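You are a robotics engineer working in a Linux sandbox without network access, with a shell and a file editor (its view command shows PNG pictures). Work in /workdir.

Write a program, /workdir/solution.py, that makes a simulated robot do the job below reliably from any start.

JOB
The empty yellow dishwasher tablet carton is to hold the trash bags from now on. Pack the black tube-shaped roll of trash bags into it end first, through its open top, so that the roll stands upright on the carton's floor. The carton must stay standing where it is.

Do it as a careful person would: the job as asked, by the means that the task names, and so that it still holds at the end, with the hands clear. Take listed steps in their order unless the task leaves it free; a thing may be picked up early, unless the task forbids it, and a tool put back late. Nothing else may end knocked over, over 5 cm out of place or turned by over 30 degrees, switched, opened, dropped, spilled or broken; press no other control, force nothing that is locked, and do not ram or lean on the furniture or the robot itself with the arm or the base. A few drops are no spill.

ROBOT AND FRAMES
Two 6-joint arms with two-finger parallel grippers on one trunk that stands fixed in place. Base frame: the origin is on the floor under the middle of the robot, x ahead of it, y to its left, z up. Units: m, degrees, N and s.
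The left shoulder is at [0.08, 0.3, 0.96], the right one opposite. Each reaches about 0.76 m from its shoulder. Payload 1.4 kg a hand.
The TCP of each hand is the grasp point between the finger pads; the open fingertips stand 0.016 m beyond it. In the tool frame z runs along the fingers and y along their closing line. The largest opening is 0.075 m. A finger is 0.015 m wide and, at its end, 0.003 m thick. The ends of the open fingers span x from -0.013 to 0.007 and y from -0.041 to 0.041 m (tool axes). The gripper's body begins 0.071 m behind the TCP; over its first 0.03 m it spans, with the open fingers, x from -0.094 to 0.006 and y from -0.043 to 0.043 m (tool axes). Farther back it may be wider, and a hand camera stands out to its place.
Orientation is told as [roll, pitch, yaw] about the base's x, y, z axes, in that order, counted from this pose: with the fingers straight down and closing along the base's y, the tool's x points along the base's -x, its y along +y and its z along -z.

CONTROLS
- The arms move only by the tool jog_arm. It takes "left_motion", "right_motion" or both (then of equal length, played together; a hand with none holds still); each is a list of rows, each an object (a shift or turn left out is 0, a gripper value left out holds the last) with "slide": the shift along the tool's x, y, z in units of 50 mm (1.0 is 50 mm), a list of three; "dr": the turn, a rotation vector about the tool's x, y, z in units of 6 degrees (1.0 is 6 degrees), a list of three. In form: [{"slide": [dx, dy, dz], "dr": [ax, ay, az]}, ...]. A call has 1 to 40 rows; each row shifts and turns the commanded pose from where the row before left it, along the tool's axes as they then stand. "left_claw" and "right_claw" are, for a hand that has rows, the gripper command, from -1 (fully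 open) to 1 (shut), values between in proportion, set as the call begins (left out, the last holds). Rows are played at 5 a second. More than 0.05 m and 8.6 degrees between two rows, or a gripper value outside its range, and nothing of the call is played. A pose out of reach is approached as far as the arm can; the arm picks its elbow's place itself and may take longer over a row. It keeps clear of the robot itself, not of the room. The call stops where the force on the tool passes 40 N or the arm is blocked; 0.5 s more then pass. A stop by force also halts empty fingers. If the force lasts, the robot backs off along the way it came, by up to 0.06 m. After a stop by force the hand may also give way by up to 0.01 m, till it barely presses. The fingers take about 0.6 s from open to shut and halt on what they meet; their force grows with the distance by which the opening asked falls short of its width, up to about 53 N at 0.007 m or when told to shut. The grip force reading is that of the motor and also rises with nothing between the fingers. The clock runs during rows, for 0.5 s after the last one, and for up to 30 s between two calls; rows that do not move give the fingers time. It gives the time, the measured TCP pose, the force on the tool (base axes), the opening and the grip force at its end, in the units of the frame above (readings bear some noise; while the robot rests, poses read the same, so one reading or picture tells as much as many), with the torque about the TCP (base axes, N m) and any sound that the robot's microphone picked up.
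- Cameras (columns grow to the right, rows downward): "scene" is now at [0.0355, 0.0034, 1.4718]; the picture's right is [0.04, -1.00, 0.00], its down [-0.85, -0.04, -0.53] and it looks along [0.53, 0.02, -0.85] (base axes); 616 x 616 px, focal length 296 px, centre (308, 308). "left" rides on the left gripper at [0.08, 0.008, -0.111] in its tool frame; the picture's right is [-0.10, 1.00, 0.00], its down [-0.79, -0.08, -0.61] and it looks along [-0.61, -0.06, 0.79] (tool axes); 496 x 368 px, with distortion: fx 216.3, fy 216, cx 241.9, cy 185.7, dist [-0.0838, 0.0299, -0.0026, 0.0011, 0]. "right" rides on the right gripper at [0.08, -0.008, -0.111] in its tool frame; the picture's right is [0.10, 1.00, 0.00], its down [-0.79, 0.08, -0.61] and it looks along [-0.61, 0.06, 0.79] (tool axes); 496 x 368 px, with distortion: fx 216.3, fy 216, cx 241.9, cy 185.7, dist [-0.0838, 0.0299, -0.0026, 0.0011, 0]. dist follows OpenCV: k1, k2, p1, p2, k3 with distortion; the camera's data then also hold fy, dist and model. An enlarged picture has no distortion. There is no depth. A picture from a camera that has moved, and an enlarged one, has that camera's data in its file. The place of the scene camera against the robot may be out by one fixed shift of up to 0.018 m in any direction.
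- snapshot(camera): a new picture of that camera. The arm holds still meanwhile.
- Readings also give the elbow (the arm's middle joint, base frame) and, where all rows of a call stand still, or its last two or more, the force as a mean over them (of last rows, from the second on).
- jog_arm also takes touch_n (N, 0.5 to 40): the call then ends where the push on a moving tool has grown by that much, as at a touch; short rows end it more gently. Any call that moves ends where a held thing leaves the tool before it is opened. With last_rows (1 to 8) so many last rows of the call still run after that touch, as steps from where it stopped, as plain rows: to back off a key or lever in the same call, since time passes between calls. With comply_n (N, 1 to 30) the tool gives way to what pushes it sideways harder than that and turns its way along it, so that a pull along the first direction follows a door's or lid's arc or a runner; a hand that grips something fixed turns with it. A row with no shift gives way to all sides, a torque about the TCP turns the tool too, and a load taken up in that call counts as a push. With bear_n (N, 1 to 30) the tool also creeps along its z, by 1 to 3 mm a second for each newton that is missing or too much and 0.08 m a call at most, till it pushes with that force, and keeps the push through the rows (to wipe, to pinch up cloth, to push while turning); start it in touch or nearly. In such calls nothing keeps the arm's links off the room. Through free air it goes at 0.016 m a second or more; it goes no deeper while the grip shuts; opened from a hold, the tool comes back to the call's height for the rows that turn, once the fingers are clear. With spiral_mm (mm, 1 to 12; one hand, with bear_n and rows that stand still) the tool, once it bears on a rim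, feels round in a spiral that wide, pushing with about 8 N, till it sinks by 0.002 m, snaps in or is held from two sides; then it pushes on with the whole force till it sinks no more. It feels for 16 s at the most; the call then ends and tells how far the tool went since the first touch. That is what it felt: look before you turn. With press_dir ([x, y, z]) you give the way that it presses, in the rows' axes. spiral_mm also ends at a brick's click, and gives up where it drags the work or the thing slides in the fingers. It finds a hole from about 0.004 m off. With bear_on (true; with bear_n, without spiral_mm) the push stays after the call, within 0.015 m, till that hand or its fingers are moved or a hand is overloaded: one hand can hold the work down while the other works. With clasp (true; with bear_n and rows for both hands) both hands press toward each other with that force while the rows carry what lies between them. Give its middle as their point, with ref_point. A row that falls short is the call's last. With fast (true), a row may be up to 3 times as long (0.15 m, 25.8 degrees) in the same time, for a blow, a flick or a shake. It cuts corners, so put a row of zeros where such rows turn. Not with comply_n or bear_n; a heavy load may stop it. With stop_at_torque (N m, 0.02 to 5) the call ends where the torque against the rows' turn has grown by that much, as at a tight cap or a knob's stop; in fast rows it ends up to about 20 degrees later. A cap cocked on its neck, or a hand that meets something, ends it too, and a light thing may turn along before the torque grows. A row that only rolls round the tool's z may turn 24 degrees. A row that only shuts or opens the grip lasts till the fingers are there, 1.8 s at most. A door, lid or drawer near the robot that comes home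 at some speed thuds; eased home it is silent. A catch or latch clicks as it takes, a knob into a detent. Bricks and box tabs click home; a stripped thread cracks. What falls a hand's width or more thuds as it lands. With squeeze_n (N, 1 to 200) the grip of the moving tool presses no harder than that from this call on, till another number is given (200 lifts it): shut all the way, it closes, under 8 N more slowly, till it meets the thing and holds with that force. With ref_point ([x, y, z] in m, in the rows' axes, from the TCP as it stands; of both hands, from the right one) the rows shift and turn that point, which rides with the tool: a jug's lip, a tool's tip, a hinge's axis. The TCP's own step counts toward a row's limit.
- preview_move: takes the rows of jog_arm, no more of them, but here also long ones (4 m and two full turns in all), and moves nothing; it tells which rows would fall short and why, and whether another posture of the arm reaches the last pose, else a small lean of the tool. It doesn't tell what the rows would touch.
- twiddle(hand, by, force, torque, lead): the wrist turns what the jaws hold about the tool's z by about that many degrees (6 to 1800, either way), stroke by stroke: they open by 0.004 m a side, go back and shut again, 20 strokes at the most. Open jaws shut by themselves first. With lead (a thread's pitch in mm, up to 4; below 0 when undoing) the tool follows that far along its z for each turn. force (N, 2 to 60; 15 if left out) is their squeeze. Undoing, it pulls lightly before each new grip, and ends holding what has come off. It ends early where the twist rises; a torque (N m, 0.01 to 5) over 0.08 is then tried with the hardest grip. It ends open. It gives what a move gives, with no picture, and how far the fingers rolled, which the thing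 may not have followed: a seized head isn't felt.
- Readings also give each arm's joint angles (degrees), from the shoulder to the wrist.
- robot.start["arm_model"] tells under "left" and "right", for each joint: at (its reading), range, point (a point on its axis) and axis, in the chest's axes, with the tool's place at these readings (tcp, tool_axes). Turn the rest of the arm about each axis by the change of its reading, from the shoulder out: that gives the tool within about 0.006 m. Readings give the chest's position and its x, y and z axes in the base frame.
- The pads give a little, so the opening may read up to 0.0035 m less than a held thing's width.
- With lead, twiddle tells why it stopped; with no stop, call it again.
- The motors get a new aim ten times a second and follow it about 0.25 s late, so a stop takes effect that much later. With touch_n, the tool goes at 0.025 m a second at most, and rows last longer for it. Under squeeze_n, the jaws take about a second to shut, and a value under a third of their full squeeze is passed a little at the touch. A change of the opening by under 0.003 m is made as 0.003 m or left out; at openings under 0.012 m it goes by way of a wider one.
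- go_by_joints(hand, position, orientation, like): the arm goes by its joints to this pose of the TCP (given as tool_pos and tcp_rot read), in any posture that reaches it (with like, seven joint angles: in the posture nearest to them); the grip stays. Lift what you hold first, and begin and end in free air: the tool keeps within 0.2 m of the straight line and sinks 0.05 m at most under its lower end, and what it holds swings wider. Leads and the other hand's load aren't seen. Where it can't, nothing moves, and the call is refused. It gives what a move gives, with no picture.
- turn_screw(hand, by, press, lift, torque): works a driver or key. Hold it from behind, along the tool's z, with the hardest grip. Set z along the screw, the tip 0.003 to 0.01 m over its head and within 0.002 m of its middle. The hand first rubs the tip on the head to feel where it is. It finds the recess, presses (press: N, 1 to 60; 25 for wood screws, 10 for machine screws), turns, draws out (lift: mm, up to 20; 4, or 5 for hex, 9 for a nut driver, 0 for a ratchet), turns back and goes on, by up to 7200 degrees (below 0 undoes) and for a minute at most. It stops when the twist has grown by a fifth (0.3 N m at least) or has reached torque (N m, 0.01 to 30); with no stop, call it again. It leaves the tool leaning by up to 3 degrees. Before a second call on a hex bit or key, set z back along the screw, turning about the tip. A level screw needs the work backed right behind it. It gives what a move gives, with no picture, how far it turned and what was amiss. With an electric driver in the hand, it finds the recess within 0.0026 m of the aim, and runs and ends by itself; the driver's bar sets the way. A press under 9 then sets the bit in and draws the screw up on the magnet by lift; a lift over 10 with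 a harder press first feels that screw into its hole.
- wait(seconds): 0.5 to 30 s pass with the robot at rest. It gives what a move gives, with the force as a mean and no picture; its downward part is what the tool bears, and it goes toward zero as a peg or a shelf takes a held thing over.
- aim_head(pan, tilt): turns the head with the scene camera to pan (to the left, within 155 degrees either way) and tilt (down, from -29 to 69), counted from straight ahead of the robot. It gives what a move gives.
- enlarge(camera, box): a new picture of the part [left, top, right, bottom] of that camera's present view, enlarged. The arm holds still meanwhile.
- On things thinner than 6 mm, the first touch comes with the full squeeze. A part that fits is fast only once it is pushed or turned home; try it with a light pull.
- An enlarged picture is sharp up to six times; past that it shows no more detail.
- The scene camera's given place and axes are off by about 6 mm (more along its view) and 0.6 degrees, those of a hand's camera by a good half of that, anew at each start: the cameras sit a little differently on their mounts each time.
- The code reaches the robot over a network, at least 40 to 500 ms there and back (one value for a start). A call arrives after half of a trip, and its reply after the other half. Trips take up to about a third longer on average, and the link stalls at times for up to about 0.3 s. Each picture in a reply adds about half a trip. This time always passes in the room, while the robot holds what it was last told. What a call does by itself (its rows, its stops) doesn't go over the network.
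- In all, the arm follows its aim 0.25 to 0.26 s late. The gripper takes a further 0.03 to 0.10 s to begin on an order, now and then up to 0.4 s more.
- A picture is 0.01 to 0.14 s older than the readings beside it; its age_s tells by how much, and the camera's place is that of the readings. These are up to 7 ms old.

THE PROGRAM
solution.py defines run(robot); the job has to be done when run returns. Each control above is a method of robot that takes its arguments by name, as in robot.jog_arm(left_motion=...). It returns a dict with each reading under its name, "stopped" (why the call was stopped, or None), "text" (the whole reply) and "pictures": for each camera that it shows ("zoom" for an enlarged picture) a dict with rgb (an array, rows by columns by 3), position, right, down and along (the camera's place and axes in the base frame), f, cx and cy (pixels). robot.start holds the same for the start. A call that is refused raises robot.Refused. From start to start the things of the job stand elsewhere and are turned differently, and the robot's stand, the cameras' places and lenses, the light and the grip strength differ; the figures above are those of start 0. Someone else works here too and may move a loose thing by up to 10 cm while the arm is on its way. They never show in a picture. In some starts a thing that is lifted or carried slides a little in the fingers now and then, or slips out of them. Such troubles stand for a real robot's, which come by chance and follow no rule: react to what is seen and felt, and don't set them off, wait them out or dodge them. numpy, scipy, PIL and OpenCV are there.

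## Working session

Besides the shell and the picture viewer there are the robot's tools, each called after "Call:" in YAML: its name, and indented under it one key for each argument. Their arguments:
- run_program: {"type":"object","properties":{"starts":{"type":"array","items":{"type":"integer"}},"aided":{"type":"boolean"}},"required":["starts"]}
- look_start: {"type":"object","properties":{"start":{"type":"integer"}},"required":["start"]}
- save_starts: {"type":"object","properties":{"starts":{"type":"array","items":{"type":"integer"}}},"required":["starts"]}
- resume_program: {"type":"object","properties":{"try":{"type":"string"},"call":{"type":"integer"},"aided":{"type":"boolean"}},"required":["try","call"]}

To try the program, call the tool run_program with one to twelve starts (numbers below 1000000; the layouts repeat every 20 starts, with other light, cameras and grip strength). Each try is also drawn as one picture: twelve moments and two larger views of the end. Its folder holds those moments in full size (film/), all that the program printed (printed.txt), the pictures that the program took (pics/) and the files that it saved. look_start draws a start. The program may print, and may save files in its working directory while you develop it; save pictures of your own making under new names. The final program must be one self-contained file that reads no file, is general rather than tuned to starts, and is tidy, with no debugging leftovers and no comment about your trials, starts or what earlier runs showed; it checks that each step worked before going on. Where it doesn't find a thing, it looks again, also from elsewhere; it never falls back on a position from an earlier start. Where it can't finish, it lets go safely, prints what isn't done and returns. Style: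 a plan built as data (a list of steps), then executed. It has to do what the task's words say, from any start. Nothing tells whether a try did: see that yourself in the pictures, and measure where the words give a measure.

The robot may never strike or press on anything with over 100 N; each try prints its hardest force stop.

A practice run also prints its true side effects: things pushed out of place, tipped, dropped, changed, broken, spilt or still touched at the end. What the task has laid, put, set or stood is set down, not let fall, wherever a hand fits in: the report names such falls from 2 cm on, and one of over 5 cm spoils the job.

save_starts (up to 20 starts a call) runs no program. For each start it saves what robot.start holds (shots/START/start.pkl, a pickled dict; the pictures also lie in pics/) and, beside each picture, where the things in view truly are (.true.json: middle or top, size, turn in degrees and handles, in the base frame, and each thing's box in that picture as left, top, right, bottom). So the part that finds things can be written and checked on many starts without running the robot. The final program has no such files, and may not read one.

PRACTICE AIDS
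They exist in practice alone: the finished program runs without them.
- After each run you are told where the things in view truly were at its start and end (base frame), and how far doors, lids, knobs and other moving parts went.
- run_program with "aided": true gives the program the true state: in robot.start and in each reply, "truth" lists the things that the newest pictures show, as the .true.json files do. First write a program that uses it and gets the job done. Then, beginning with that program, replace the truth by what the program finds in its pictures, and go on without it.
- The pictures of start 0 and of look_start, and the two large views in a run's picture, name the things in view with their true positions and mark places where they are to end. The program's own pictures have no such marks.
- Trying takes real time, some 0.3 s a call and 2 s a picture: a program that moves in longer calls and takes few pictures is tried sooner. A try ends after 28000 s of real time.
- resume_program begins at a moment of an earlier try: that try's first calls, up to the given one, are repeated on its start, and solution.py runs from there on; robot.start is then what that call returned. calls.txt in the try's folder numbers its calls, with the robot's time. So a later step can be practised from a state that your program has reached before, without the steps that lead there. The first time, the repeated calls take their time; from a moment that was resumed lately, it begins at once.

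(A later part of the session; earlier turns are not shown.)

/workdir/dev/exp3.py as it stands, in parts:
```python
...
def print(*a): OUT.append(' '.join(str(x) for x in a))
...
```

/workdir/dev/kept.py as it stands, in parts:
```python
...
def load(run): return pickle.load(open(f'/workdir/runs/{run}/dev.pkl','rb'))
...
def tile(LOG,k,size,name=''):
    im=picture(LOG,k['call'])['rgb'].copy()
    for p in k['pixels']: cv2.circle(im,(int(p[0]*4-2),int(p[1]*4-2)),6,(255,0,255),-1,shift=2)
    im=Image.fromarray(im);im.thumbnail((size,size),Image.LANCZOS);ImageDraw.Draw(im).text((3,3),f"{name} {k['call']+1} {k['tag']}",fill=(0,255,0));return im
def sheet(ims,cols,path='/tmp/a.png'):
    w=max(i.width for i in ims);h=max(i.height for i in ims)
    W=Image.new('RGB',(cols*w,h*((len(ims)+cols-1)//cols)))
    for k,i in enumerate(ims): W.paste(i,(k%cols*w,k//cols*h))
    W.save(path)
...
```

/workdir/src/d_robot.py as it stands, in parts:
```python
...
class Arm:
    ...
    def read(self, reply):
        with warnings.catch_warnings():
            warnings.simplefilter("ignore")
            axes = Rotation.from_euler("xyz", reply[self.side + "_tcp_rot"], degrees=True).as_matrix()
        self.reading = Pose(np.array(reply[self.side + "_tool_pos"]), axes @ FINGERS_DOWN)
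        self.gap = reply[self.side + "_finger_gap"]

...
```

Call:
run_program:
  starts: [200,201,203,205,208,211,212,214,216,217,218,219]
  aided: true

```text
start 200: the program ran to its end; ended at 94 s after 77 calls; force stops 0; side effects: none; picture: runs/007_start200/film.png
truly, at the start (base frame, m): roll of trash bags middle [0.434, 0.14, 1.005], turned -46.0 degrees; tab box top [0.429, 0.007, 0.913], turned 129.0 degrees; dishwasher tablet box middle [0.429, 0.007, 0.997], turned 129.0 degrees; potato middle [0.635, 0.185, 0.939], turned -70.0 degrees; cucumber end middle [0.625, 0.085, 0.933], turned -90.0 degrees; spoon middle [0.655, 0.297, 0.919], turned -10.0 degrees; side plate middle [0.663, 0.44, 0.92], turned -90.0 degrees; wide utensil drawer middle [0.515, 0.518, 0.756], slid to 0.0 (shut 0.0, open 0.42); mug middle [0.605, -0.29, 0.957], turned -130.0 degrees; plastic board middle [0.68, 0.11, 0.915], turned -90.0 degrees; potato middle [0.71, 0.165, 0.939], turned -20.0 degrees; carrot top middle [0.65, 0.04, 0.933], turned -90.0 degrees
truly, at the end (base frame, m): roll of trash bags middle [0.422, 0.018, 1.008], turned -13.0 degrees; tab box top [0.429, 0.007, 0.913], turned 129.0 degrees; mug middle [0.605, -0.29, 0.957], turned -130.0 degrees; dishwasher tablet box middle [0.429, 0.007, 0.997], turned 129.0 degrees; potato middle [0.635, 0.185, 0.939], turned -70.0 degrees; tumbler middle [0.61, -0.085, 0.956], turned -90.0 degrees
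truly, parts that move: wide utensil drawer slides from 0 (shut) to 420 (open) mm: 0 at the start, 0 to 0 on the way, 0 at the end; cutlery drawer slides from 0 (shut) to 420 (open) mm: 0 at the start, 0 to 0 on the way, 0 at the end

start 201: the program ran to its end; ended at 113 s after 69 calls; force stops 0; side effects: none; picture: runs/007_start201/film.png
truly, at the start (base frame, m): roll of trash bags middle [0.47, 0.281, 1.005], turned -5.0 degrees; tab box top [0.44, -0.057, 0.913], turned 124.0 degrees; dishwasher tablet box middle [0.44, -0.057, 0.997], turned 124.0 degrees; wide utensil drawer middle [0.565, 0.518, 0.756], slid to 0.0 (shut 0.0, open 0.42); cutlery drawer middle [0.569, -0.097, 0.758], slid to 0.0 (shut 0.0, open 0.42); mug middle [0.655, -0.29, 0.957], turned -130.0 degrees; tumbler middle [0.66, -0.085, 0.956], turned -90.0 degrees
truly, at the end (base frame, m): roll of trash bags middle [0.432, -0.043, 1.008], turned -49.0 degrees; tab box top [0.44, -0.057, 0.913], turned 124.0 degrees; dishwasher tablet box middle [0.44, -0.057, 0.997], turned 124.0 degrees; mug middle [0.655, -0.29, 0.957], turned -130.0 degrees
truly, parts that move: wide utensil drawer slides from 0 (shut) to 420 (open) mm: 0 at the start, 0 to 0 on the way, 0 at the end; cutlery drawer slides from 0 (shut) to 420 (open) mm: 0 at the start, 0 to 0 on the way, 0 at the end

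start 203: the program ran to its end; ended at 109 s after 78 calls; force stops 0; side effects: none; picture: runs/007_start203/film.png
truly, at the start (base frame, m): roll of trash bags middle [0.447, 0.099, 1.005], turned -7.0 degrees; tab box top [0.553, -0.061, 0.913], turned 9.0 degrees; dishwasher tablet box middle [0.553, -0.061, 0.997], turned 9.0 degrees; cutlery drawer middle [0.619, -0.147, 0.758], slid to 0.0 (shut 0.0, open 0.42); wide utensil drawer middle [0.615, 0.468, 0.756], slid to 0.0 (shut 0.0, open 0.42); mug middle [0.705, -0.34, 0.957], turned -130.0 degrees; tumbler middle [0.71, -0.135, 0.956], turned -90.0 degrees
truly, at the end (base frame, m): roll of trash bags middle [0.543, -0.059, 1.008], turned -16.0 degrees; tab box top [0.553, -0.061, 0.913], turned 9.0 degrees; dishwasher tablet box middle [0.553, -0.061, 0.997], turned 9.0 degrees
truly, parts that move: cutlery drawer slides from 0 (shut) to 420 (open) mm: 0 at the start, 0 to 0 on the way, 0 at the end; wide utensil drawer slides from 0 (shut) to 420 (open) mm: 0 at the start, 0 to 0 on the way, 0 at the end

start 205: the program ran to its end; ended at 22 s after 11 calls; force stops 0; side effects: none; picture: runs/007_start205/film.png
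truly, at the start (base frame, m): roll of trash bags middle [0.563, 0.018, 1.005], turned -94.0 degrees; tab box top [0.476, -0.06, 0.913], turned -90.0 degrees; cutlery drawer middle [0.569, -0.197, 0.758], slid to 0.0 (shut 0.0, open 0.42); dishwasher tablet box middle [0.476, -0.06, 0.997], turned -90.0 degrees; wide utensil drawer middle [0.565, 0.418, 0.756], slid to 0.0 (shut 0.0, open 0.42); mug middle [0.655, -0.39, 0.957], turned -130.0 degrees; tumbler middle [0.66, -0.185, 0.956], turned -90.0 degrees; side plate middle [0.713, 0.34, 0.92], turned -90.0 degrees; potato middle [0.685, 0.085, 0.939], turned -70.0 degrees; mug middle [0.73, -0.27, 0.957], turned 140.0 degrees; spoon middle [0.705, 0.197, 0.919], turned -10.0 degrees
truly, at the end (base frame, m): roll of trash bags middle [0.563, 0.018, 1.005], turned -94.0 degrees; dishwasher tablet box middle [0.476, -0.06, 0.997], turned -90.0 degrees; mug middle [0.655, -0.39, 0.957], turned -130.0 degrees; tumbler middle [0.66, -0.185, 0.956], turned -90.0 degrees
truly, parts that move: cutlery drawer slides from 0 (shut) to 420 (open) mm: 0 at the start, 0 to 0 on the way, 0 at the end; wide utensil drawer slides from 0 (shut) to 420 (open) mm: 0 at the start, 0 to 0 on the way, 0 at the end
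Not done: choose_hands neither arm reaches both the roll and the carton

start 208: the program ran to its end; ended at 144 s after 93 calls; force stops 0; side effects: none; picture: runs/007_start208/film.png
truly, at the start (base frame, m): roll of trash bags middle [0.491, 0.071, 1.005], turned -49.0 degrees; tab box top [0.507, -0.065, 0.913], turned -177.0 degrees; cutlery drawer middle [0.569, -0.247, 0.758], slid to 0.0 (shut 0.0, open 0.42); wide utensil drawer middle [0.565, 0.368, 0.756], slid to 0.0 (shut 0.0, open 0.42); dishwasher tablet box middle [0.507, -0.065, 0.997], turned -177.0 degrees; tumbler middle [0.66, -0.235, 0.956], turned -90.0 degrees; mug middle [0.655, -0.44, 0.957], turned -130.0 degrees; side plate middle [0.713, 0.29, 0.92], turned -90.0 degrees; cucumber end middle [0.675, -0.065, 0.933], turned -90.0 degrees; carrot top middle [0.7, -0.11, 0.933], turned -90.0 degrees; mug middle [0.73, -0.32, 0.957], turned 140.0 degrees
truly, at the end (base frame, m): roll of trash bags middle [0.496, -0.065, 1.008], turned -67.0 degrees; tab box top [0.507, -0.065, 0.913], turned -177.0 degrees; dishwasher tablet box middle [0.507, -0.065, 0.997], turned -177.0 degrees; tumbler middle [0.66, -0.235, 0.956], turned -90.0 degrees
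truly, parts that move: cutlery drawer slides from 0 (shut) to 420 (open) mm: 0 at the start, 0 to 0 on the way, 0 at the end; wide utensil drawer slides from 0 (shut) to 420 (open) mm: 0 at the start, 0 to 0 on the way, 0 at the end

start 211: the program ran to its end; ended at 100 s after 77 calls; force stops 0; side effects: none; picture: runs/007_start211/film.png
truly, at the start (base frame, m): roll of trash bags middle [0.573, 0.059, 1.005], turned 115.0 degrees; tab box top [0.417, -0.126, 0.913], turned -73.0 degrees; dishwasher tablet box middle [0.417, -0.126, 0.997], turned -73.0 degrees; cutlery drawer middle [0.569, -0.197, 0.758], slid to 0.0 (shut 0.0, open 0.42); wide utensil drawer middle [0.565, 0.418, 0.756], slid to 0.0 (shut 0.0, open 0.42); mug middle [0.655, -0.39, 0.957], turned -130.0 degrees; tumbler middle [0.66, -0.185, 0.956], turned -90.0 degrees; side plate middle [0.713, 0.34, 0.92], turned -90.0 degrees; mug middle [0.73, -0.27, 0.957], turned 140.0 degrees; potato middle [0.685, 0.085, 0.939], turned -70.0 degrees; spoon middle [0.705, 0.197, 0.919], turned -10.0 degrees
truly, at the end (base frame, m): roll of trash bags middle [0.413, -0.109, 1.008], turned 90.0 degrees; tab box top [0.417, -0.126, 0.913], turned -73.0 degrees; dishwasher tablet box middle [0.417, -0.126, 0.997], turned -73.0 degrees; mug middle [0.655, -0.39, 0.957], turned -130.0 degrees
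truly, parts that move: cutlery drawer slides from 0 (shut) to 420 (open) mm: 0 at the start, 0 to 0 on the way, 0 at the end; wide utensil drawer slides from 0 (shut) to 420 (open) mm: 0 at the start, 0 to 0 on the way, 0 at the end

start 212: the program ran to its end; ended at 122 s after 73 calls; force stops 0; side effects: none; picture: runs/007_start212/film.png
truly, at the start (base frame, m): roll of trash bags middle [0.431, 0.132, 1.005], turned 154.0 degrees; tab box top [0.452, -0.055, 0.913], turned -167.0 degrees; dishwasher tablet box middle [0.452, -0.055, 0.997], turned -167.0 degrees; cutlery drawer middle [0.569, -0.147, 0.758], slid to 0.0 (shut 0.0, open 0.42); wide utensil drawer middle [0.565, 0.468, 0.756], slid to 0.0 (shut 0.0, open 0.42); mug middle [0.655, -0.34, 0.957], turned -130.0 degrees; tumbler middle [0.66, -0.135, 0.956], turned -90.0 degrees; potato middle [0.685, 0.135, 0.939], turned -70.0 degrees; side plate middle [0.713, 0.39, 0.92], turned -90.0 degrees; spoon middle [0.705, 0.247, 0.919], turned -10.0 degrees; mug middle [0.73, -0.22, 0.957], turned 140.0 degrees
truly, at the end (base frame, m): roll of trash bags middle [0.444, -0.054, 1.008], turned 132.0 degrees; tab box top [0.452, -0.055, 0.913], turned -167.0 degrees; dishwasher tablet box middle [0.452, -0.055, 0.997], turned -167.0 degrees; mug middle [0.655, -0.34, 0.957], turned -130.0 degrees
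truly, parts that move: cutlery drawer slides from 0 (shut) to 420 (open) mm: 0 at the start, 0 to 0 on the way, 0 at the end; wide utensil drawer slides from 0 (shut) to 420 (open) mm: 0 at the start, 0 to 0 on the way, 0 at the end

start 214: the program ran to its end; ended at 99 s after 74 calls; force stops 0; side effects: none; picture: runs/007_start214/film.png
truly, at the start (base frame, m): roll of trash bags middle [0.581, 0.064, 1.005], turned 79.0 degrees; dishwasher tablet box middle [0.447, -0.179, 0.997], turned -81.0 degrees; cutlery drawer middle [0.569, -0.197, 0.758], slid to 0.0 (shut 0.0, open 0.42); wide utensil drawer middle [0.565, 0.418, 0.756], slid to 0.0 (shut 0.0, open 0.42); mug middle [0.655, -0.39, 0.957], turned -130.0 degrees; tumbler middle [0.66, -0.185, 0.956], turned -90.0 degrees; side plate middle [0.713, 0.34, 0.92], turned -90.0 degrees; mug middle [0.73, -0.27, 0.957], turned 140.0 degrees; potato middle [0.685, 0.085, 0.939], turned -70.0 degrees; spoon middle [0.705, 0.197, 0.919], turned -10.0 degrees
truly, at the end (base frame, m): roll of trash bags middle [0.441, -0.166, 1.008], turned 53.0 degrees; tab box top [0.447, -0.179, 0.913], turned -81.0 degrees; dishwasher tablet box middle [0.447, -0.179, 0.997], turned -81.0 degrees; mug middle [0.655, -0.39, 0.957], turned -130.0 degrees
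truly, parts that move: cutlery drawer slides from 0 (shut) to 420 (open) mm: 0 at the start, 0 to 0 on the way, 0 at the end; wide utensil drawer slides from 0 (shut) to 420 (open) mm: 0 at the start, 0 to 0 on the way, 0 at the end

start 216: the program ran to its end; ended at 98 s after 68 calls; force stops 0; side effects: bin bags is still touched; picture: runs/007_start216/film.png
truly, at the start (base frame, m): roll of trash bags middle [0.561, 0.098, 1.005], turned -120.0 degrees; dishwasher tablet box middle [0.472, -0.06, 0.997], turned 19.0 degrees; cutlery drawer middle [0.569, -0.147, 0.758], slid to 0.0 (shut 0.0, open 0.42); wide utensil drawer middle [0.565, 0.468, 0.756], slid to 0.0 (shut 0.0, open 0.42); mug middle [0.655, -0.34, 0.957], turned -130.0 degrees; tumbler middle [0.66, -0.135, 0.956], turned -90.0 degrees; potato middle [0.685, 0.135, 0.939], turned -70.0 degrees; side plate middle [0.713, 0.39, 0.92], turned -90.0 degrees; spoon middle [0.705, 0.247, 0.919], turned -10.0 degrees; mug middle [0.73, -0.22, 0.957], turned 140.0 degrees
truly, at the end (base frame, m): roll of trash bags middle [0.462, -0.067, 1.194], turned -140.0 degrees; dishwasher tablet box middle [0.472, -0.06, 0.997], turned 19.0 degrees; tumbler middle [0.66, -0.135, 0.956], turned -90.0 degrees; mug middle [0.655, -0.34, 0.957], turned -130.0 degrees; cucumber end middle [0.675, 0.035, 0.933], turned -90.0 degrees; cutlery drawer middle [0.569, -0.147, 0.758], slid to 0.0 (shut 0.0, open 0.42); carrot top middle [0.7, -0.01, 0.933], turned -90.0 degrees; mug middle [0.73, -0.22, 0.957], turned 140.0 degrees
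truly, parts that move: cutlery drawer slides from 0 (shut) to 420 (open) mm: 0 at the start, 0 to 0 on the way, 0 at the end; wide utensil drawer slides from 0 (shut) to 420 (open) mm: 0 at the start, 0 to 0 on the way, 0 at the end
Not done: line_up the held roll cannot be made out

start 217: the program ran to its end; ended at 101 s after 76 calls; force stops 0; side effects: none; picture: runs/007_start217/film.png
truly, at the start (base frame, m): roll of trash bags middle [0.558, 0.214, 1.005], turned 102.0 degrees; tab box top [0.519, -0.053, 0.913], turned 161.0 degrees; dishwasher tablet box middle [0.519, -0.053, 0.997], turned 161.0 degrees; cutlery drawer middle [0.619, -0.097, 0.758], slid to 0.0 (shut 0.0, open 0.42); wide utensil drawer middle [0.615, 0.518, 0.756], slid to 0.0 (shut 0.0, open 0.42); mug middle [0.705, -0.29, 0.957], turned -130.0 degrees; potato middle [0.735, 0.185, 0.939], turned -70.0 degrees
truly, at the end (base frame, m): roll of trash bags middle [0.507, -0.049, 1.008], turned 74.0 degrees; tab box top [0.519, -0.053, 0.913], turned 161.0 degrees; dishwasher tablet box middle [0.519, -0.053, 0.997], turned 161.0 degrees
truly, parts that move: cutlery drawer slides from 0 (shut) to 420 (open) mm: 0 at the start, 0 to 0 on the way, 0 at the end; wide utensil drawer slides from 0 (shut) to 420 (open) mm: 0 at the start, 0 to 0 on the way, 0 at the end

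start 218: the program ran to its end; ended at 111 s after 79 calls; force stops 0; side effects: none; picture: runs/007_start218/film.png
truly, at the start (base frame, m): roll of trash bags middle [0.416, 0.123, 1.005], turned -158.0 degrees; wide utensil drawer middle [0.515, 0.418, 0.756], slid to 0.0 (shut 0.0, open 0.42); dishwasher tablet box middle [0.382, -0.132, 0.997], turned 68.0 degrees; side plate middle [0.663, 0.34, 0.92], turned -90.0 degrees; mug middle [0.605, -0.39, 0.957], turned -130.0 degrees; potato middle [0.635, 0.085, 0.939], turned -70.0 degrees; spoon middle [0.655, 0.197, 0.919], turned -10.0 degrees
truly, at the end (base frame, m): roll of trash bags middle [0.38, -0.124, 1.008], turned 176.0 degrees; dishwasher tablet box middle [0.382, -0.132, 0.997], turned 68.0 degrees; mug middle [0.605, -0.39, 0.957], turned -130.0 degrees; tumbler middle [0.61, -0.185, 0.956], turned -90.0 degrees
truly, parts that move: wide utensil drawer slides from 0 (shut) to 420 (open) mm: 0 at the start, 0 to 0 on the way, 0 at the end; cutlery drawer slides from 0 (shut) to 420 (open) mm: 0 at the start, 0 to 0 on the way, 0 at the end

start 219: the program ran to its end; ended at 136 s after 101 calls; force stops 0; side effects: none; picture: runs/007_start219/film.png
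truly, at the start (base frame, m): roll of trash bags middle [0.565, 0.215, 1.005], turned 175.0 degrees; dishwasher tablet box middle [0.414, -0.098, 0.997], turned 42.0 degrees; cutlery drawer middle [0.569, -0.147, 0.758], slid to 0.0 (shut 0.0, open 0.42); wide utensil drawer middle [0.565, 0.468, 0.756], slid to 0.0 (shut 0.0, open 0.42); mug middle [0.655, -0.34, 0.957], turned -130.0 degrees; tumbler middle [0.66, -0.135, 0.956], turned -90.0 degrees; potato middle [0.685, 0.135, 0.939], turned -70.0 degrees; side plate middle [0.713, 0.39, 0.92], turned -90.0 degrees; spoon middle [0.705, 0.247, 0.919], turned -10.0 degrees; mug middle [0.73, -0.22, 0.957], turned 140.0 degrees
truly, at the end (base frame, m): roll of trash bags middle [0.413, -0.103, 1.008], turned 138.0 degrees; dishwasher tablet box middle [0.414, -0.098, 0.997], turned 42.0 degrees; mug middle [0.655, -0.34, 0.957], turned -130.0 degrees
truly, parts that move: cutlery drawer slides from 0 (shut) to 420 (open) mm: 0 at the start, 0 to 0 on the way, 0 at the end; wide utensil drawer slides from 0 (shut) to 420 (open) mm: 0 at the start, 0 to 0 on the way, 0 at the end
```

```bash
cd /workdir && cat > dev/summ.py <<'EOF'
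import sys,glob,re,numpy as np
def nums(s): return [float(x) for x in re.findall(r'-?\d+\.?\d*',s)]
for d in sorted(glob.glob('/workdir/runs/'+sys.argv[1])):
    try: L=open(d+'/out.txt').read().split('\n')
    except FileNotFoundError: continue
    grips=[(nums(l)[1],nums(l)[2]) for l in L if '  grip [' in l]
    ch=[f"{t:.0f}s:{-x:.0f}" for k,(t,x) in enumerate(grips) if k==0 or abs(x-grips[k-1][1])>1.5]
    err=[nums(L[k+1].split('error')[1])[:3] for k,l in enumerate(L) if ' held [' in l and 'error' in L[k+1]]
    held=[l for l in L if ' held [' in l]
    print(d.split('/')[-1],'grip',*ch,'until',grips[-1][0] if grips else None,'| ahead',sum(' ahead ' in l for l in L),'held',len(held),'sup',min([nums(l)[-2] for l in held] or [0]),min([nums(l)[-1] for l in held] or [0]),
      '| err',*( [np.round(np.mean(err,0),1),np.abs(err).max(0)] if err else []),'|',[l.strip()[9:] for l in L if 'SETBACK' in l])
EOF
python dev/summ.py '007*'; grep -h "fingers" runs/007*/out.txt; grep -h -A1 " end \[" runs/007*/out.txt | grep -v '^--' | cut -c1-150;  cat runs/007_start205/out.txt | tail -8; tail -22 runs/007_start216/out.txt | cut -c1-180
```

```text
007_start200 grip 44s:14 53s:11 until 73.8 | ahead 4 held 5 sup 0.56 0.26 | err [ 1.1 -5.3  0.4] [ 2.4 10.4  1.6] | []
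007_start201 grip 44s:15 89s:19 until 88.6 | ahead 3 held 5 sup 0.58 0.32 | err [ 0.5 -0.3 -1.2] [1.  1.2 2.7] | []
007_start203 grip 46s:16 until 87.1 | ahead 4 held 5 sup 0.54 0.58 | err [-0.1  2.1 -0.9] [0.6 2.6 1.3] | []
007_start205 grip until None | ahead 0 held 0 sup 0 0 | err | []
007_start208 grip 53s:16 111s:15 119s:18 until 118.6 | ahead 4 held 8 sup 0.54 0.25 | err [-1.2 -0.2 -0.7] [3.1 5.3 3.4] | []
007_start211 grip 47s:16 until 79.3 | ahead 5 held 5 sup 0.53 0.45 | err [-0.6 -0.4 -0.8] [1.  0.9 1.5] | []
007_start212 grip 52s:17 until 96.5 | ahead 4 held 5 sup 0.55 0.49 | err [-0.6 -0.5 -0.7] [1.2 0.9 1.4] | []
007_start214 grip 42s:18 until 78.1 | ahead 4 held 5 sup 0.52 0.36 | err [-0.2 -0.2 -1.2] [2.1 2.5 1.5] | []
007_start216 grip 60s:19 until 92.7 | ahead 6 held 4 sup 0.38 0.23 | err [-3.9 -2.8 -2.9] [8.9 7.8 5.3] | []
007_start217 grip 48s:16 until 79.7 | ahead 5 held 5 sup 0.54 0.38 | err [ 0.3  1.9 -0.8] [1.  7.8 2.2] | []
007_start218 grip 48s:16 until 88.2 | ahead 5 held 5 sup 0.59 0.28 | err [-5.3  4.6 -1.7] [7.5 6.2 3. ] | []
007_start219 grip 51s:16 56s:14 113s:17 until 112.7 | ahead 5 held 9 sup 0.5 0.12 | err [-13.2  -5.3  -4.1] [18.4  6.5  5.9] | []
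 17  28.6 fingers [ 2.6 -0.2  0.9] 0.62 0.91
 17  33.3 fingers [1.3 1.3 2.6] 0.61 0.93
 17  30.1 fingers [-3.   2.8  3.4] 0.66 0.96
 17  33.9 fingers [ 2.2  4.2 -0.2] 0.65 0.96
 17  29.8 fingers [ 3.  -2.3 -3.7] 0.63 0.95
 16  32.9 fingers [ 2.5  3.  -5.3] 0.65 0.96
 17  29.4 fingers [ 5.9 -0.1  0.4] 0.67 0.96
 17  33.5 fingers [-0.1  0.2 -0.1] 0.63 1.00
 17  29.8 fingers [ 2.4 -0.9 -0. ] 0.64 1.00
 16  28.2 fingers [-0.4 -0.6 -0.7] 0.65 1.00
 17  31.8 fingers [ 3.2 -3.1 -1.1] 0.59 0.91
 75  86.7 end [-10.9   0.3   1.6] [-0.7  0.3] 0.21 0.92 [0.90 0.81]
 75  86.7       TRUE mid [-13.    1.5  98. ] error [ 0.9 -0.7 -1.4] tilt 0 0.76 box [0.43 0.01 1.00] 0
 67 103.8 end [-10.9   5.3   0.5] [0.2 0.4] 0.10 0.61 [0.57 0.65]
 67 103.8       TRUE mid [-16.1   1.2  98. ] error [ 5.5  4.7 -2.5] tilt 0 0.47 box [0.44 -0.06 1.00] 0
 76 101.3 end [-4.1  2.9  0.7] [-0.3 -0.4] 0.12 0.55 [0.37 0.58]
 76 101.3       TRUE mid [ 9.6 -3.5 98. ] error [-14.2   5.8  -2.3] tilt 0 0.52 box [0.55 -0.06 1.00] 0
 91 135.5 end [-18.8   7.8   8.2] [-0.  -0.4] 0.10 0.35 [0.33 0.31]
 91 135.5       TRUE mid [11.  -0.6 98. ] error [-29.9   7.7   5.2] tilt 0 0.42 box [0.51 -0.07 1.00] 0
 75  93.1 end [-17.6  -0.1   1. ] [-0.2 -0.1] 0.09 0.80 [0.70 0.54]
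 75  93.1       TRUE mid [-17.4   1.1  98. ] error [-0.4 -1.4 -2. ] tilt 0 0.21 box [0.42 -0.13 1.00] 0
 71 112.3 end [-4.3  2.9  1.6] [-0.4 -0.4] 0.09 0.51 [0.33 0.49]
 71 112.3       TRUE mid [ 7.6 -2.8 98. ] error [-12.5   5.   -1.4] tilt 0 0.57 box [0.45 -0.06 1.00] 0
 72  91.8 end [-13.   -6.2  -0. ] [-0.3 -0.2] 0.12 0.61 [0.77 0.67]
 72  91.8       TRUE mid [-13.8  -3.9  98. ] error [ 0.3 -2.5 -3. ] tilt 0 0.34 box [0.45 -0.18 1.00] 0
 74  93.7 end [-6.6  1.7  0.9] [0.3 0.1] 0.18 0.49 [0.57 0.58]
 74  93.7       TRUE mid [-12.6  -0.1  98. ] error [ 6.5  1.9 -2.1] tilt 0 0.30 box [0.52 -0.05 1.00] 0
 77 102.8 end [-6.5 -5.1  1.8] [ 0. -0.] 0.08 0.65 [0.87 0.82]
 77 102.8       TRUE mid [-6.7 -4.9 98. ] error [ 0.2 -0.3 -1.2] tilt 0 0.06 box [0.38 -0.13 1.00] 0
 99 127.8 end [2.5 2.1 0.4] [0.6 0.3] 0.10 0.74 [0.70 0.64]
 99 127.8       TRUE mid [ 4.1  3.  98. ] error [-0.5 -0.4 -2.6] tilt 0 0.69 box [0.41 -0.10 1.00] 0
  4  13.1 == find_carton
  7  14.6 carton [476.1 -64.8 904.4] 0.87 0.73 0.90
  7  14.6 == find_roll
  9  14.6 roll [569.   12.5 902.6] 0.80 0.37 0.78
  9  14.6       TRUE mid [-78.  87.  95.] error [ 1.9  6.  -7.4] tilt 0 0.80 box [0.48 -0.06 1.00] 0
  9  14.6 == choose_hands
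  9  14.6 hands left None -0.01
  9  14.6 hands right None 0.01
 51  78.7   grip [-19.8   0.4  -1.2] [-0.3 -1.9] 0.52 0.62
 52  78.7   carton moved [-0.  0.  0.] 0.87
 53  78.7   watch [0. 0. 0.] [0. 0. 0.] 0.80
 53  78.7 held [ -2.7 -10.6 188.8] [1.2 1.3] surprise [ 7.6 13.5 -3.9] first [-0.7 -1.2 -0. ] 0.42 0.59 [0.65 0.23]
 53  78.7       TRUE mid [  8.2  -0.7 288. ] error [-8.9 -7.8 -4.3] tilt 1 1.78 box [0.47 -0.06 1.00] 0
 54  82.4 left move [ 448.   -67.  1270.8] err [2.5 2.6 3.7] [ 0.2 -0.   0.3] lag [  1.5   0.6 -20.9] 49.30
 55  83.9 left move [ 446.3  -71.1 1262.9] err [ 0.8 -1.5 -4.2] [-0.3  0.5 -0.1] lag [  2.3  -1.  -25.2] 49.30
 56  85.1 left move [ 445.9  -71.5 1262.7] err [ 0.4 -1.9 -4.4] [-0.2  0.5 -0.1] lag [  2.9  -3.  -29.6] 49.30
 57  86.4 left move [ 446.5  -71.1 1264.9] err [ 1.  -1.5 -2.2] [ 0. -0. -0.] lag [  4.2  -4.6 -31.8] 49.30
 58  86.4   grip [-19.8   0.4  -1.2] [-0.3 -1.9] 0.51 0.56
 59  86.4   carton moved [-0. -0.  0.] 0.82
 60  86.4   watch [ 0. -0.  0.] [-0. -0.  0.] 0.76
 60  86.4 held [ 14.4   7.6 182.9] [-2.4 -2.3] surprise [-4.7 -8.8 -0.8] first [ 3.9  7.5 -0.3] 0.41 0.62 [0.62 0.33]
 60  86.4       TRUE mid [ 16.8   9.  283. ] error [-6.4 -5.3 -5.3] tilt 3 3.34 box [0.47 -0.06 1.00] 0
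 61  90.0 left move [ 444.   -70.5 1268.8] err [-1.4 -0.9  3.7] [ 0.6 -0.3 -0.5] lag [  2.6  -2.9 -29.2] 49.30
 62  91.2 left move [ 444.8  -69.8 1268.8] err [-0.6 -0.2  3.7] [ 0.2 -0.3  0.1] lag [  2.1  -2.7 -25.6] 49.30
 63  92.7 left move [ 446.3  -69.2 1265.1] err [ 0.9  0.4 -0. ] [-0.2 -0.1 -0. ] lag [  2.8  -2.2 -25.6] 49.30
 64  92.7   grip [-19.6   0.4  -1.2] [-0.3 -1.9] 0.50 0.62
 65  92.7   carton moved [-0.  0.  0.] 0.88
 66  92.7   watch [ 0. -0.  0.] [-0. -0.  0.] 0.80
 66  92.7 held [ 10.2   2.7 187.9] [0.7 1.2] surprise [-1.9 -4.3  4.4] first [ 0.3  1.6 -1. ] 0.34 0.47 [0.38 0.69]
 66  92.7       TRUE mid [ 11.7   3.4 284. ] error [-0.4  1.3 -1.1] tilt 0 1.36 box [0.47 -0.06 1.00] 0
```

```bash
cd /workdir && for s in 200 216 218 219 208 217; do echo $s; grep -A1 " held \[" runs/007_start$s/out.txt | grep -v '^--' | paste - - | sed -E 's/ +/ /g; s/TRUE mid.*error/ERR/; s/box.*//' | cut -c1-200 | head -5; done; python - <<'EOF'
import sys;sys.path.insert(0,'dev')
from kept import *
ims=[]
for s,k in ((200,1),(216,1),(218,1),(219,1)):
    LOG,KEPT=load(f'007_start{s}')
    for tag in('beside','above'):
        ims.append(tile(LOG,[x for x in KEPT if x['tag']==tag][k],500,str(s)))
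sheet(ims[0::2]+ims[1::2],4)
EOF
```

```text
200
 43 52.7 held [-24.2 4.6 193.1] [ 2.5 -8. ] surprise [-2.5 9.3 -8.4] first [-4.1 -6.1 -1.9] 0.63 0.66 [0.56 0.36]	 43 52.7 ERR [ 0.5 -7.3 1.1] tilt 4 8.45 
 49 58.2 held [-16. -1.3 196.5] [ 1.6 -0. ] surprise [-1.1 0.3 1.8] first [-2.2 -6.1 -0.5] 0.64 0.78 [0.69 0.26]	 49 58.2 ERR [ 2.4 -10.4 0.5] tilt 5 1.56 
 54 61.7 held [-14.5 0. 186.3] [ 0.1 -0.3] surprise [1. 0.4 0.3] first [-3.5 -7. -1.1] 0.61 0.78 [0.65 0.28]	 54 61.7 ERR [ 2. -7.3 1.3] tilt 6 0.31 
 58 64.9 held [-14.8 -3.9 153.8] [-2. 5.2] surprise [-1.8 -2.9 -1.8] first [3.2 6.7 0.9] 0.53 0.73 [0.78 0.54]	 58 64.9 ERR [-0.3 -2. -1.6] tilt 6 5.56 
 62 68.4 held [-13.5 0.9 111.6] [-0.8 0.5] surprise [4.2 1.8 1.5] first [ 1.4 0.7 -0.7] 0.33 0.80 [0.65 0.75]	 62 68.4 ERR [0.9 0.6 0.6] tilt 1 0.94 
216
 47 71.2 held [ 9. -6.5 197.3] [2.1 1.8] surprise [-4.2 5.3 -4.4] first [-3.6 -5.4 -3. ] 0.44 0.55 [0.44 0.74]	 47 71.2 ERR [ 0.2 0.7 -0.8] tilt 2 2.82 
 53 78.7 held [ -2.7 -10.6 188.8] [1.2 1.3] surprise [ 7.6 13.5 -3.9] first [-0.7 -1.2 -0. ] 0.42 0.59 [0.65 0.23]	 53 78.7 ERR [-8.9 -7.8 -4.3] tilt 1 1.78 
 60 86.4 held [ 14.4 7.6 182.9] [-2.4 -2.3] surprise [-4.7 -8.8 -0.8] first [ 3.9 7.5 -0.3] 0.41 0.62 [0.62 0.33]	 60 86.4 ERR [-6.4 -5.3 -5.3] tilt 3 3.34 
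 66 92.7 held [ 10.2 2.7 187.9] [0.7 1.2] surprise [-1.9 -4.3 4.4] first [ 0.3 1.6 -1. ] 0.34 0.47 [0.38 0.69]	 66 92.7 ERR [-0.4 1.3 -1.1] tilt 0 1.36 
218
 42 57.7 held [-22.6 5.4 198. ] [ 3.8 -1.1] surprise [11.7 9.3 -4.7] first [ 0.6 0.4 -0.2] 0.51 0.66 [0.68 0.34]	 42 57.7 ERR [-6. 4.5 -2.2] tilt 1 3.93 
 49 65.4 held [ -6.1 -2.4 193.3] [-1.7 0.9] surprise [-1.8 -1.1 -1.3] first [0.4 0.4 0.4] 0.53 0.66 [0.64 0.30]	 49 65.4 ERR [-7.5 6.2 -2.8] tilt 4 1.94 
 54 69.4 held [ -8.7 -1.5 186. ] [ 0.7 -0.5] surprise [0.7 0.7 0.1] first [-0.4 -0.3 0.3] 0.52 0.67 [0.67 0.28]	 54 69.4 ERR [-6.4 5.7 -3. ] tilt 2 0.85 
 59 75.2 held [ -9.1 2.7 161.2] [-0.6 -0.9] surprise [-0.6 -0.5 2.6] first [0.7 0.4 0.8] 0.43 0.63 [0.62 0.33]	 59 75.2 ERR [-7.4 5.6 -0.9] tilt 2 1.02 
 64 81.3 held [ -3.2 -5. 106.3] [-0.6 1.6] surprise [-6.2 -4.8 1. ] first [3.1 2.6 0. ] 0.26 0.53 [0.59 0.56]	 64 81.3 ERR [1. 0.9 0.2] tilt 2 1.73 
219
 41 62.0 held [-11.2 -12. 194.3] [ 0.2 -0.7] surprise [-0.2 16.7 -8.2] first [1.8 3.5 0.1] 0.63 0.63 [0.68 0.26]	 41 62.0 ERR [-15.4 -6.3 -4.7] tilt 0 0.71 
 48 70.0 held [ 3.8 0. 190.7] [-1.7 0.5] surprise [-1.3 -4. -0.7] first [2.3 4.6 0. ] 0.64 0.65 [0.68 0.15]	 48 70.0 ERR [-15. -4.9 -5.3] tilt 1 1.79 
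 52 73.3 held [ 3.7 -2.2 186.9] [-0.6 -0. ] surprise [-1. -1.5 0.2] first [ 0.8 1.5 -0.8] 0.65 0.66 [0.62 0.15]	 52 73.3 ERR [-13.4 -5.2 -5.1] tilt 2 0.57 
 59 80.1 held [ -9.8 -8. 178.4] [4.1 2.2] surprise [ 3.6 9.6 -0.6] first [-2.8 -5.7 0.2] 0.63 0.58 [0.61 0.25]	 59 80.1 ERR [-18.4 -6.5 -5.9] tilt 3 4.72 
 65 85.9 held [ 8.5 2.7 184. ] [-3.5 -1.7] surprise [-3.8 -9.3 0.9] first [ 3.6 7.5 -0. ] 0.61 0.60 [0.63 0.18]	 65 85.9 ERR [-12.6 -5.1 -5.2] tilt 2 3.85 
208
 39 62.2 held [ 12.6 -1.7 201.1] [-0.6 -0.2] surprise [-1.8 -0.9 -3.3] first [-2.6 -1.3 -0.1] 0.70 0.74 [0.56 0.78]	 39 62.2 ERR [-2.2 -0.2 -0.9] tilt 1 0.58 
 46 70.8 held [ 12.1 -0.6 192.6] [-0.3 0.1] surprise [-0.2 0.1 -0.6] first [-2.9 -2.4 -0.2] 0.70 0.75 [0.58 0.75]	 46 70.8 ERR [-1.5 0.2 -1.4] tilt 1 0.34 
 51 76.2 held [ 12.3 -4.5 184.6] [-0.5 -0.6] surprise [-0.6 4.3 -2.5] first [0.4 1.1 0.1] 0.70 0.76 [0.76 0.27]	 51 76.2 ERR [-2.5 -4.8 -3.4] tilt 1 0.80 
 58 84.8 held [ 15.7 7. 183.3] [0.5 2.8] surprise [-3.9 -7.4 3.2] first [-1.6 -2.9 -0.8] 0.62 0.74 [0.67 0.25]	 58 84.8 ERR [ 2.2 5.3 -0.8] tilt 2 2.81 
 63 91.0 held [ 10.1 -3.5 185.1] [-0.4 -1.1] surprise [ 1.8 2.9 -0.1] first [-1.6 -2.3 -0.5] 0.65 0.76 [0.65 0.66]	 63 91.0 ERR [-1.2 0.4 0.1] tilt 2 1.12 
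217
 42 57.5 held [-19.3 -2.6 194.8] [0.1 0.3] surprise [-4. -3.2 -6.9] first [-0.9 -2.8 -0.3] 0.67 0.68 [0.54 0.45]	 42 57.5 ERR [ 1. 0.5 -0.2] tilt 1 0.27 
 49 63.5 held [-15.6 -1.9 185.2] [ 0.2 -0.2] surprise [-2.1 -1.3 -1.3] first [-0.9 -2.2 0.2] 0.60 0.64 [0.55 0.40]	 49 63.5 ERR [-0.5 0.8 -1.8] tilt 1 0.25 
 53 66.7 held [-15.2 -1.1 185.8] [ 0. -0.2] surprise [-0.4 -1.2 -0.2] first [-1.2 -2.8 0.1] 0.63 0.68 [0.57 0.43]	 53 66.7 ERR [-0. 0.6 -2.2] tilt 1 0.24 
 57 69.8 held [-13.6 3.8 155.4] [0.4 2.9] surprise [0.6 2. 1.6] first [ 3.1 9.7 -1.6] 0.46 0.70 [0.56 0.38]	 57 69.8 ERR [0.1 7.8 0.3] tilt 2 2.97 
 61 73.5 held [-12.7 0.4 110.2] [-0.3 -3.2] surprise [ 2.3 1.2 -0.2] first [-0.6 -2.6 -1.3] 0.37 0.81 [0.80 0.46]	 61 73.5 ERR [ 1. -0.1 0. ] tilt 4 3.25 
```

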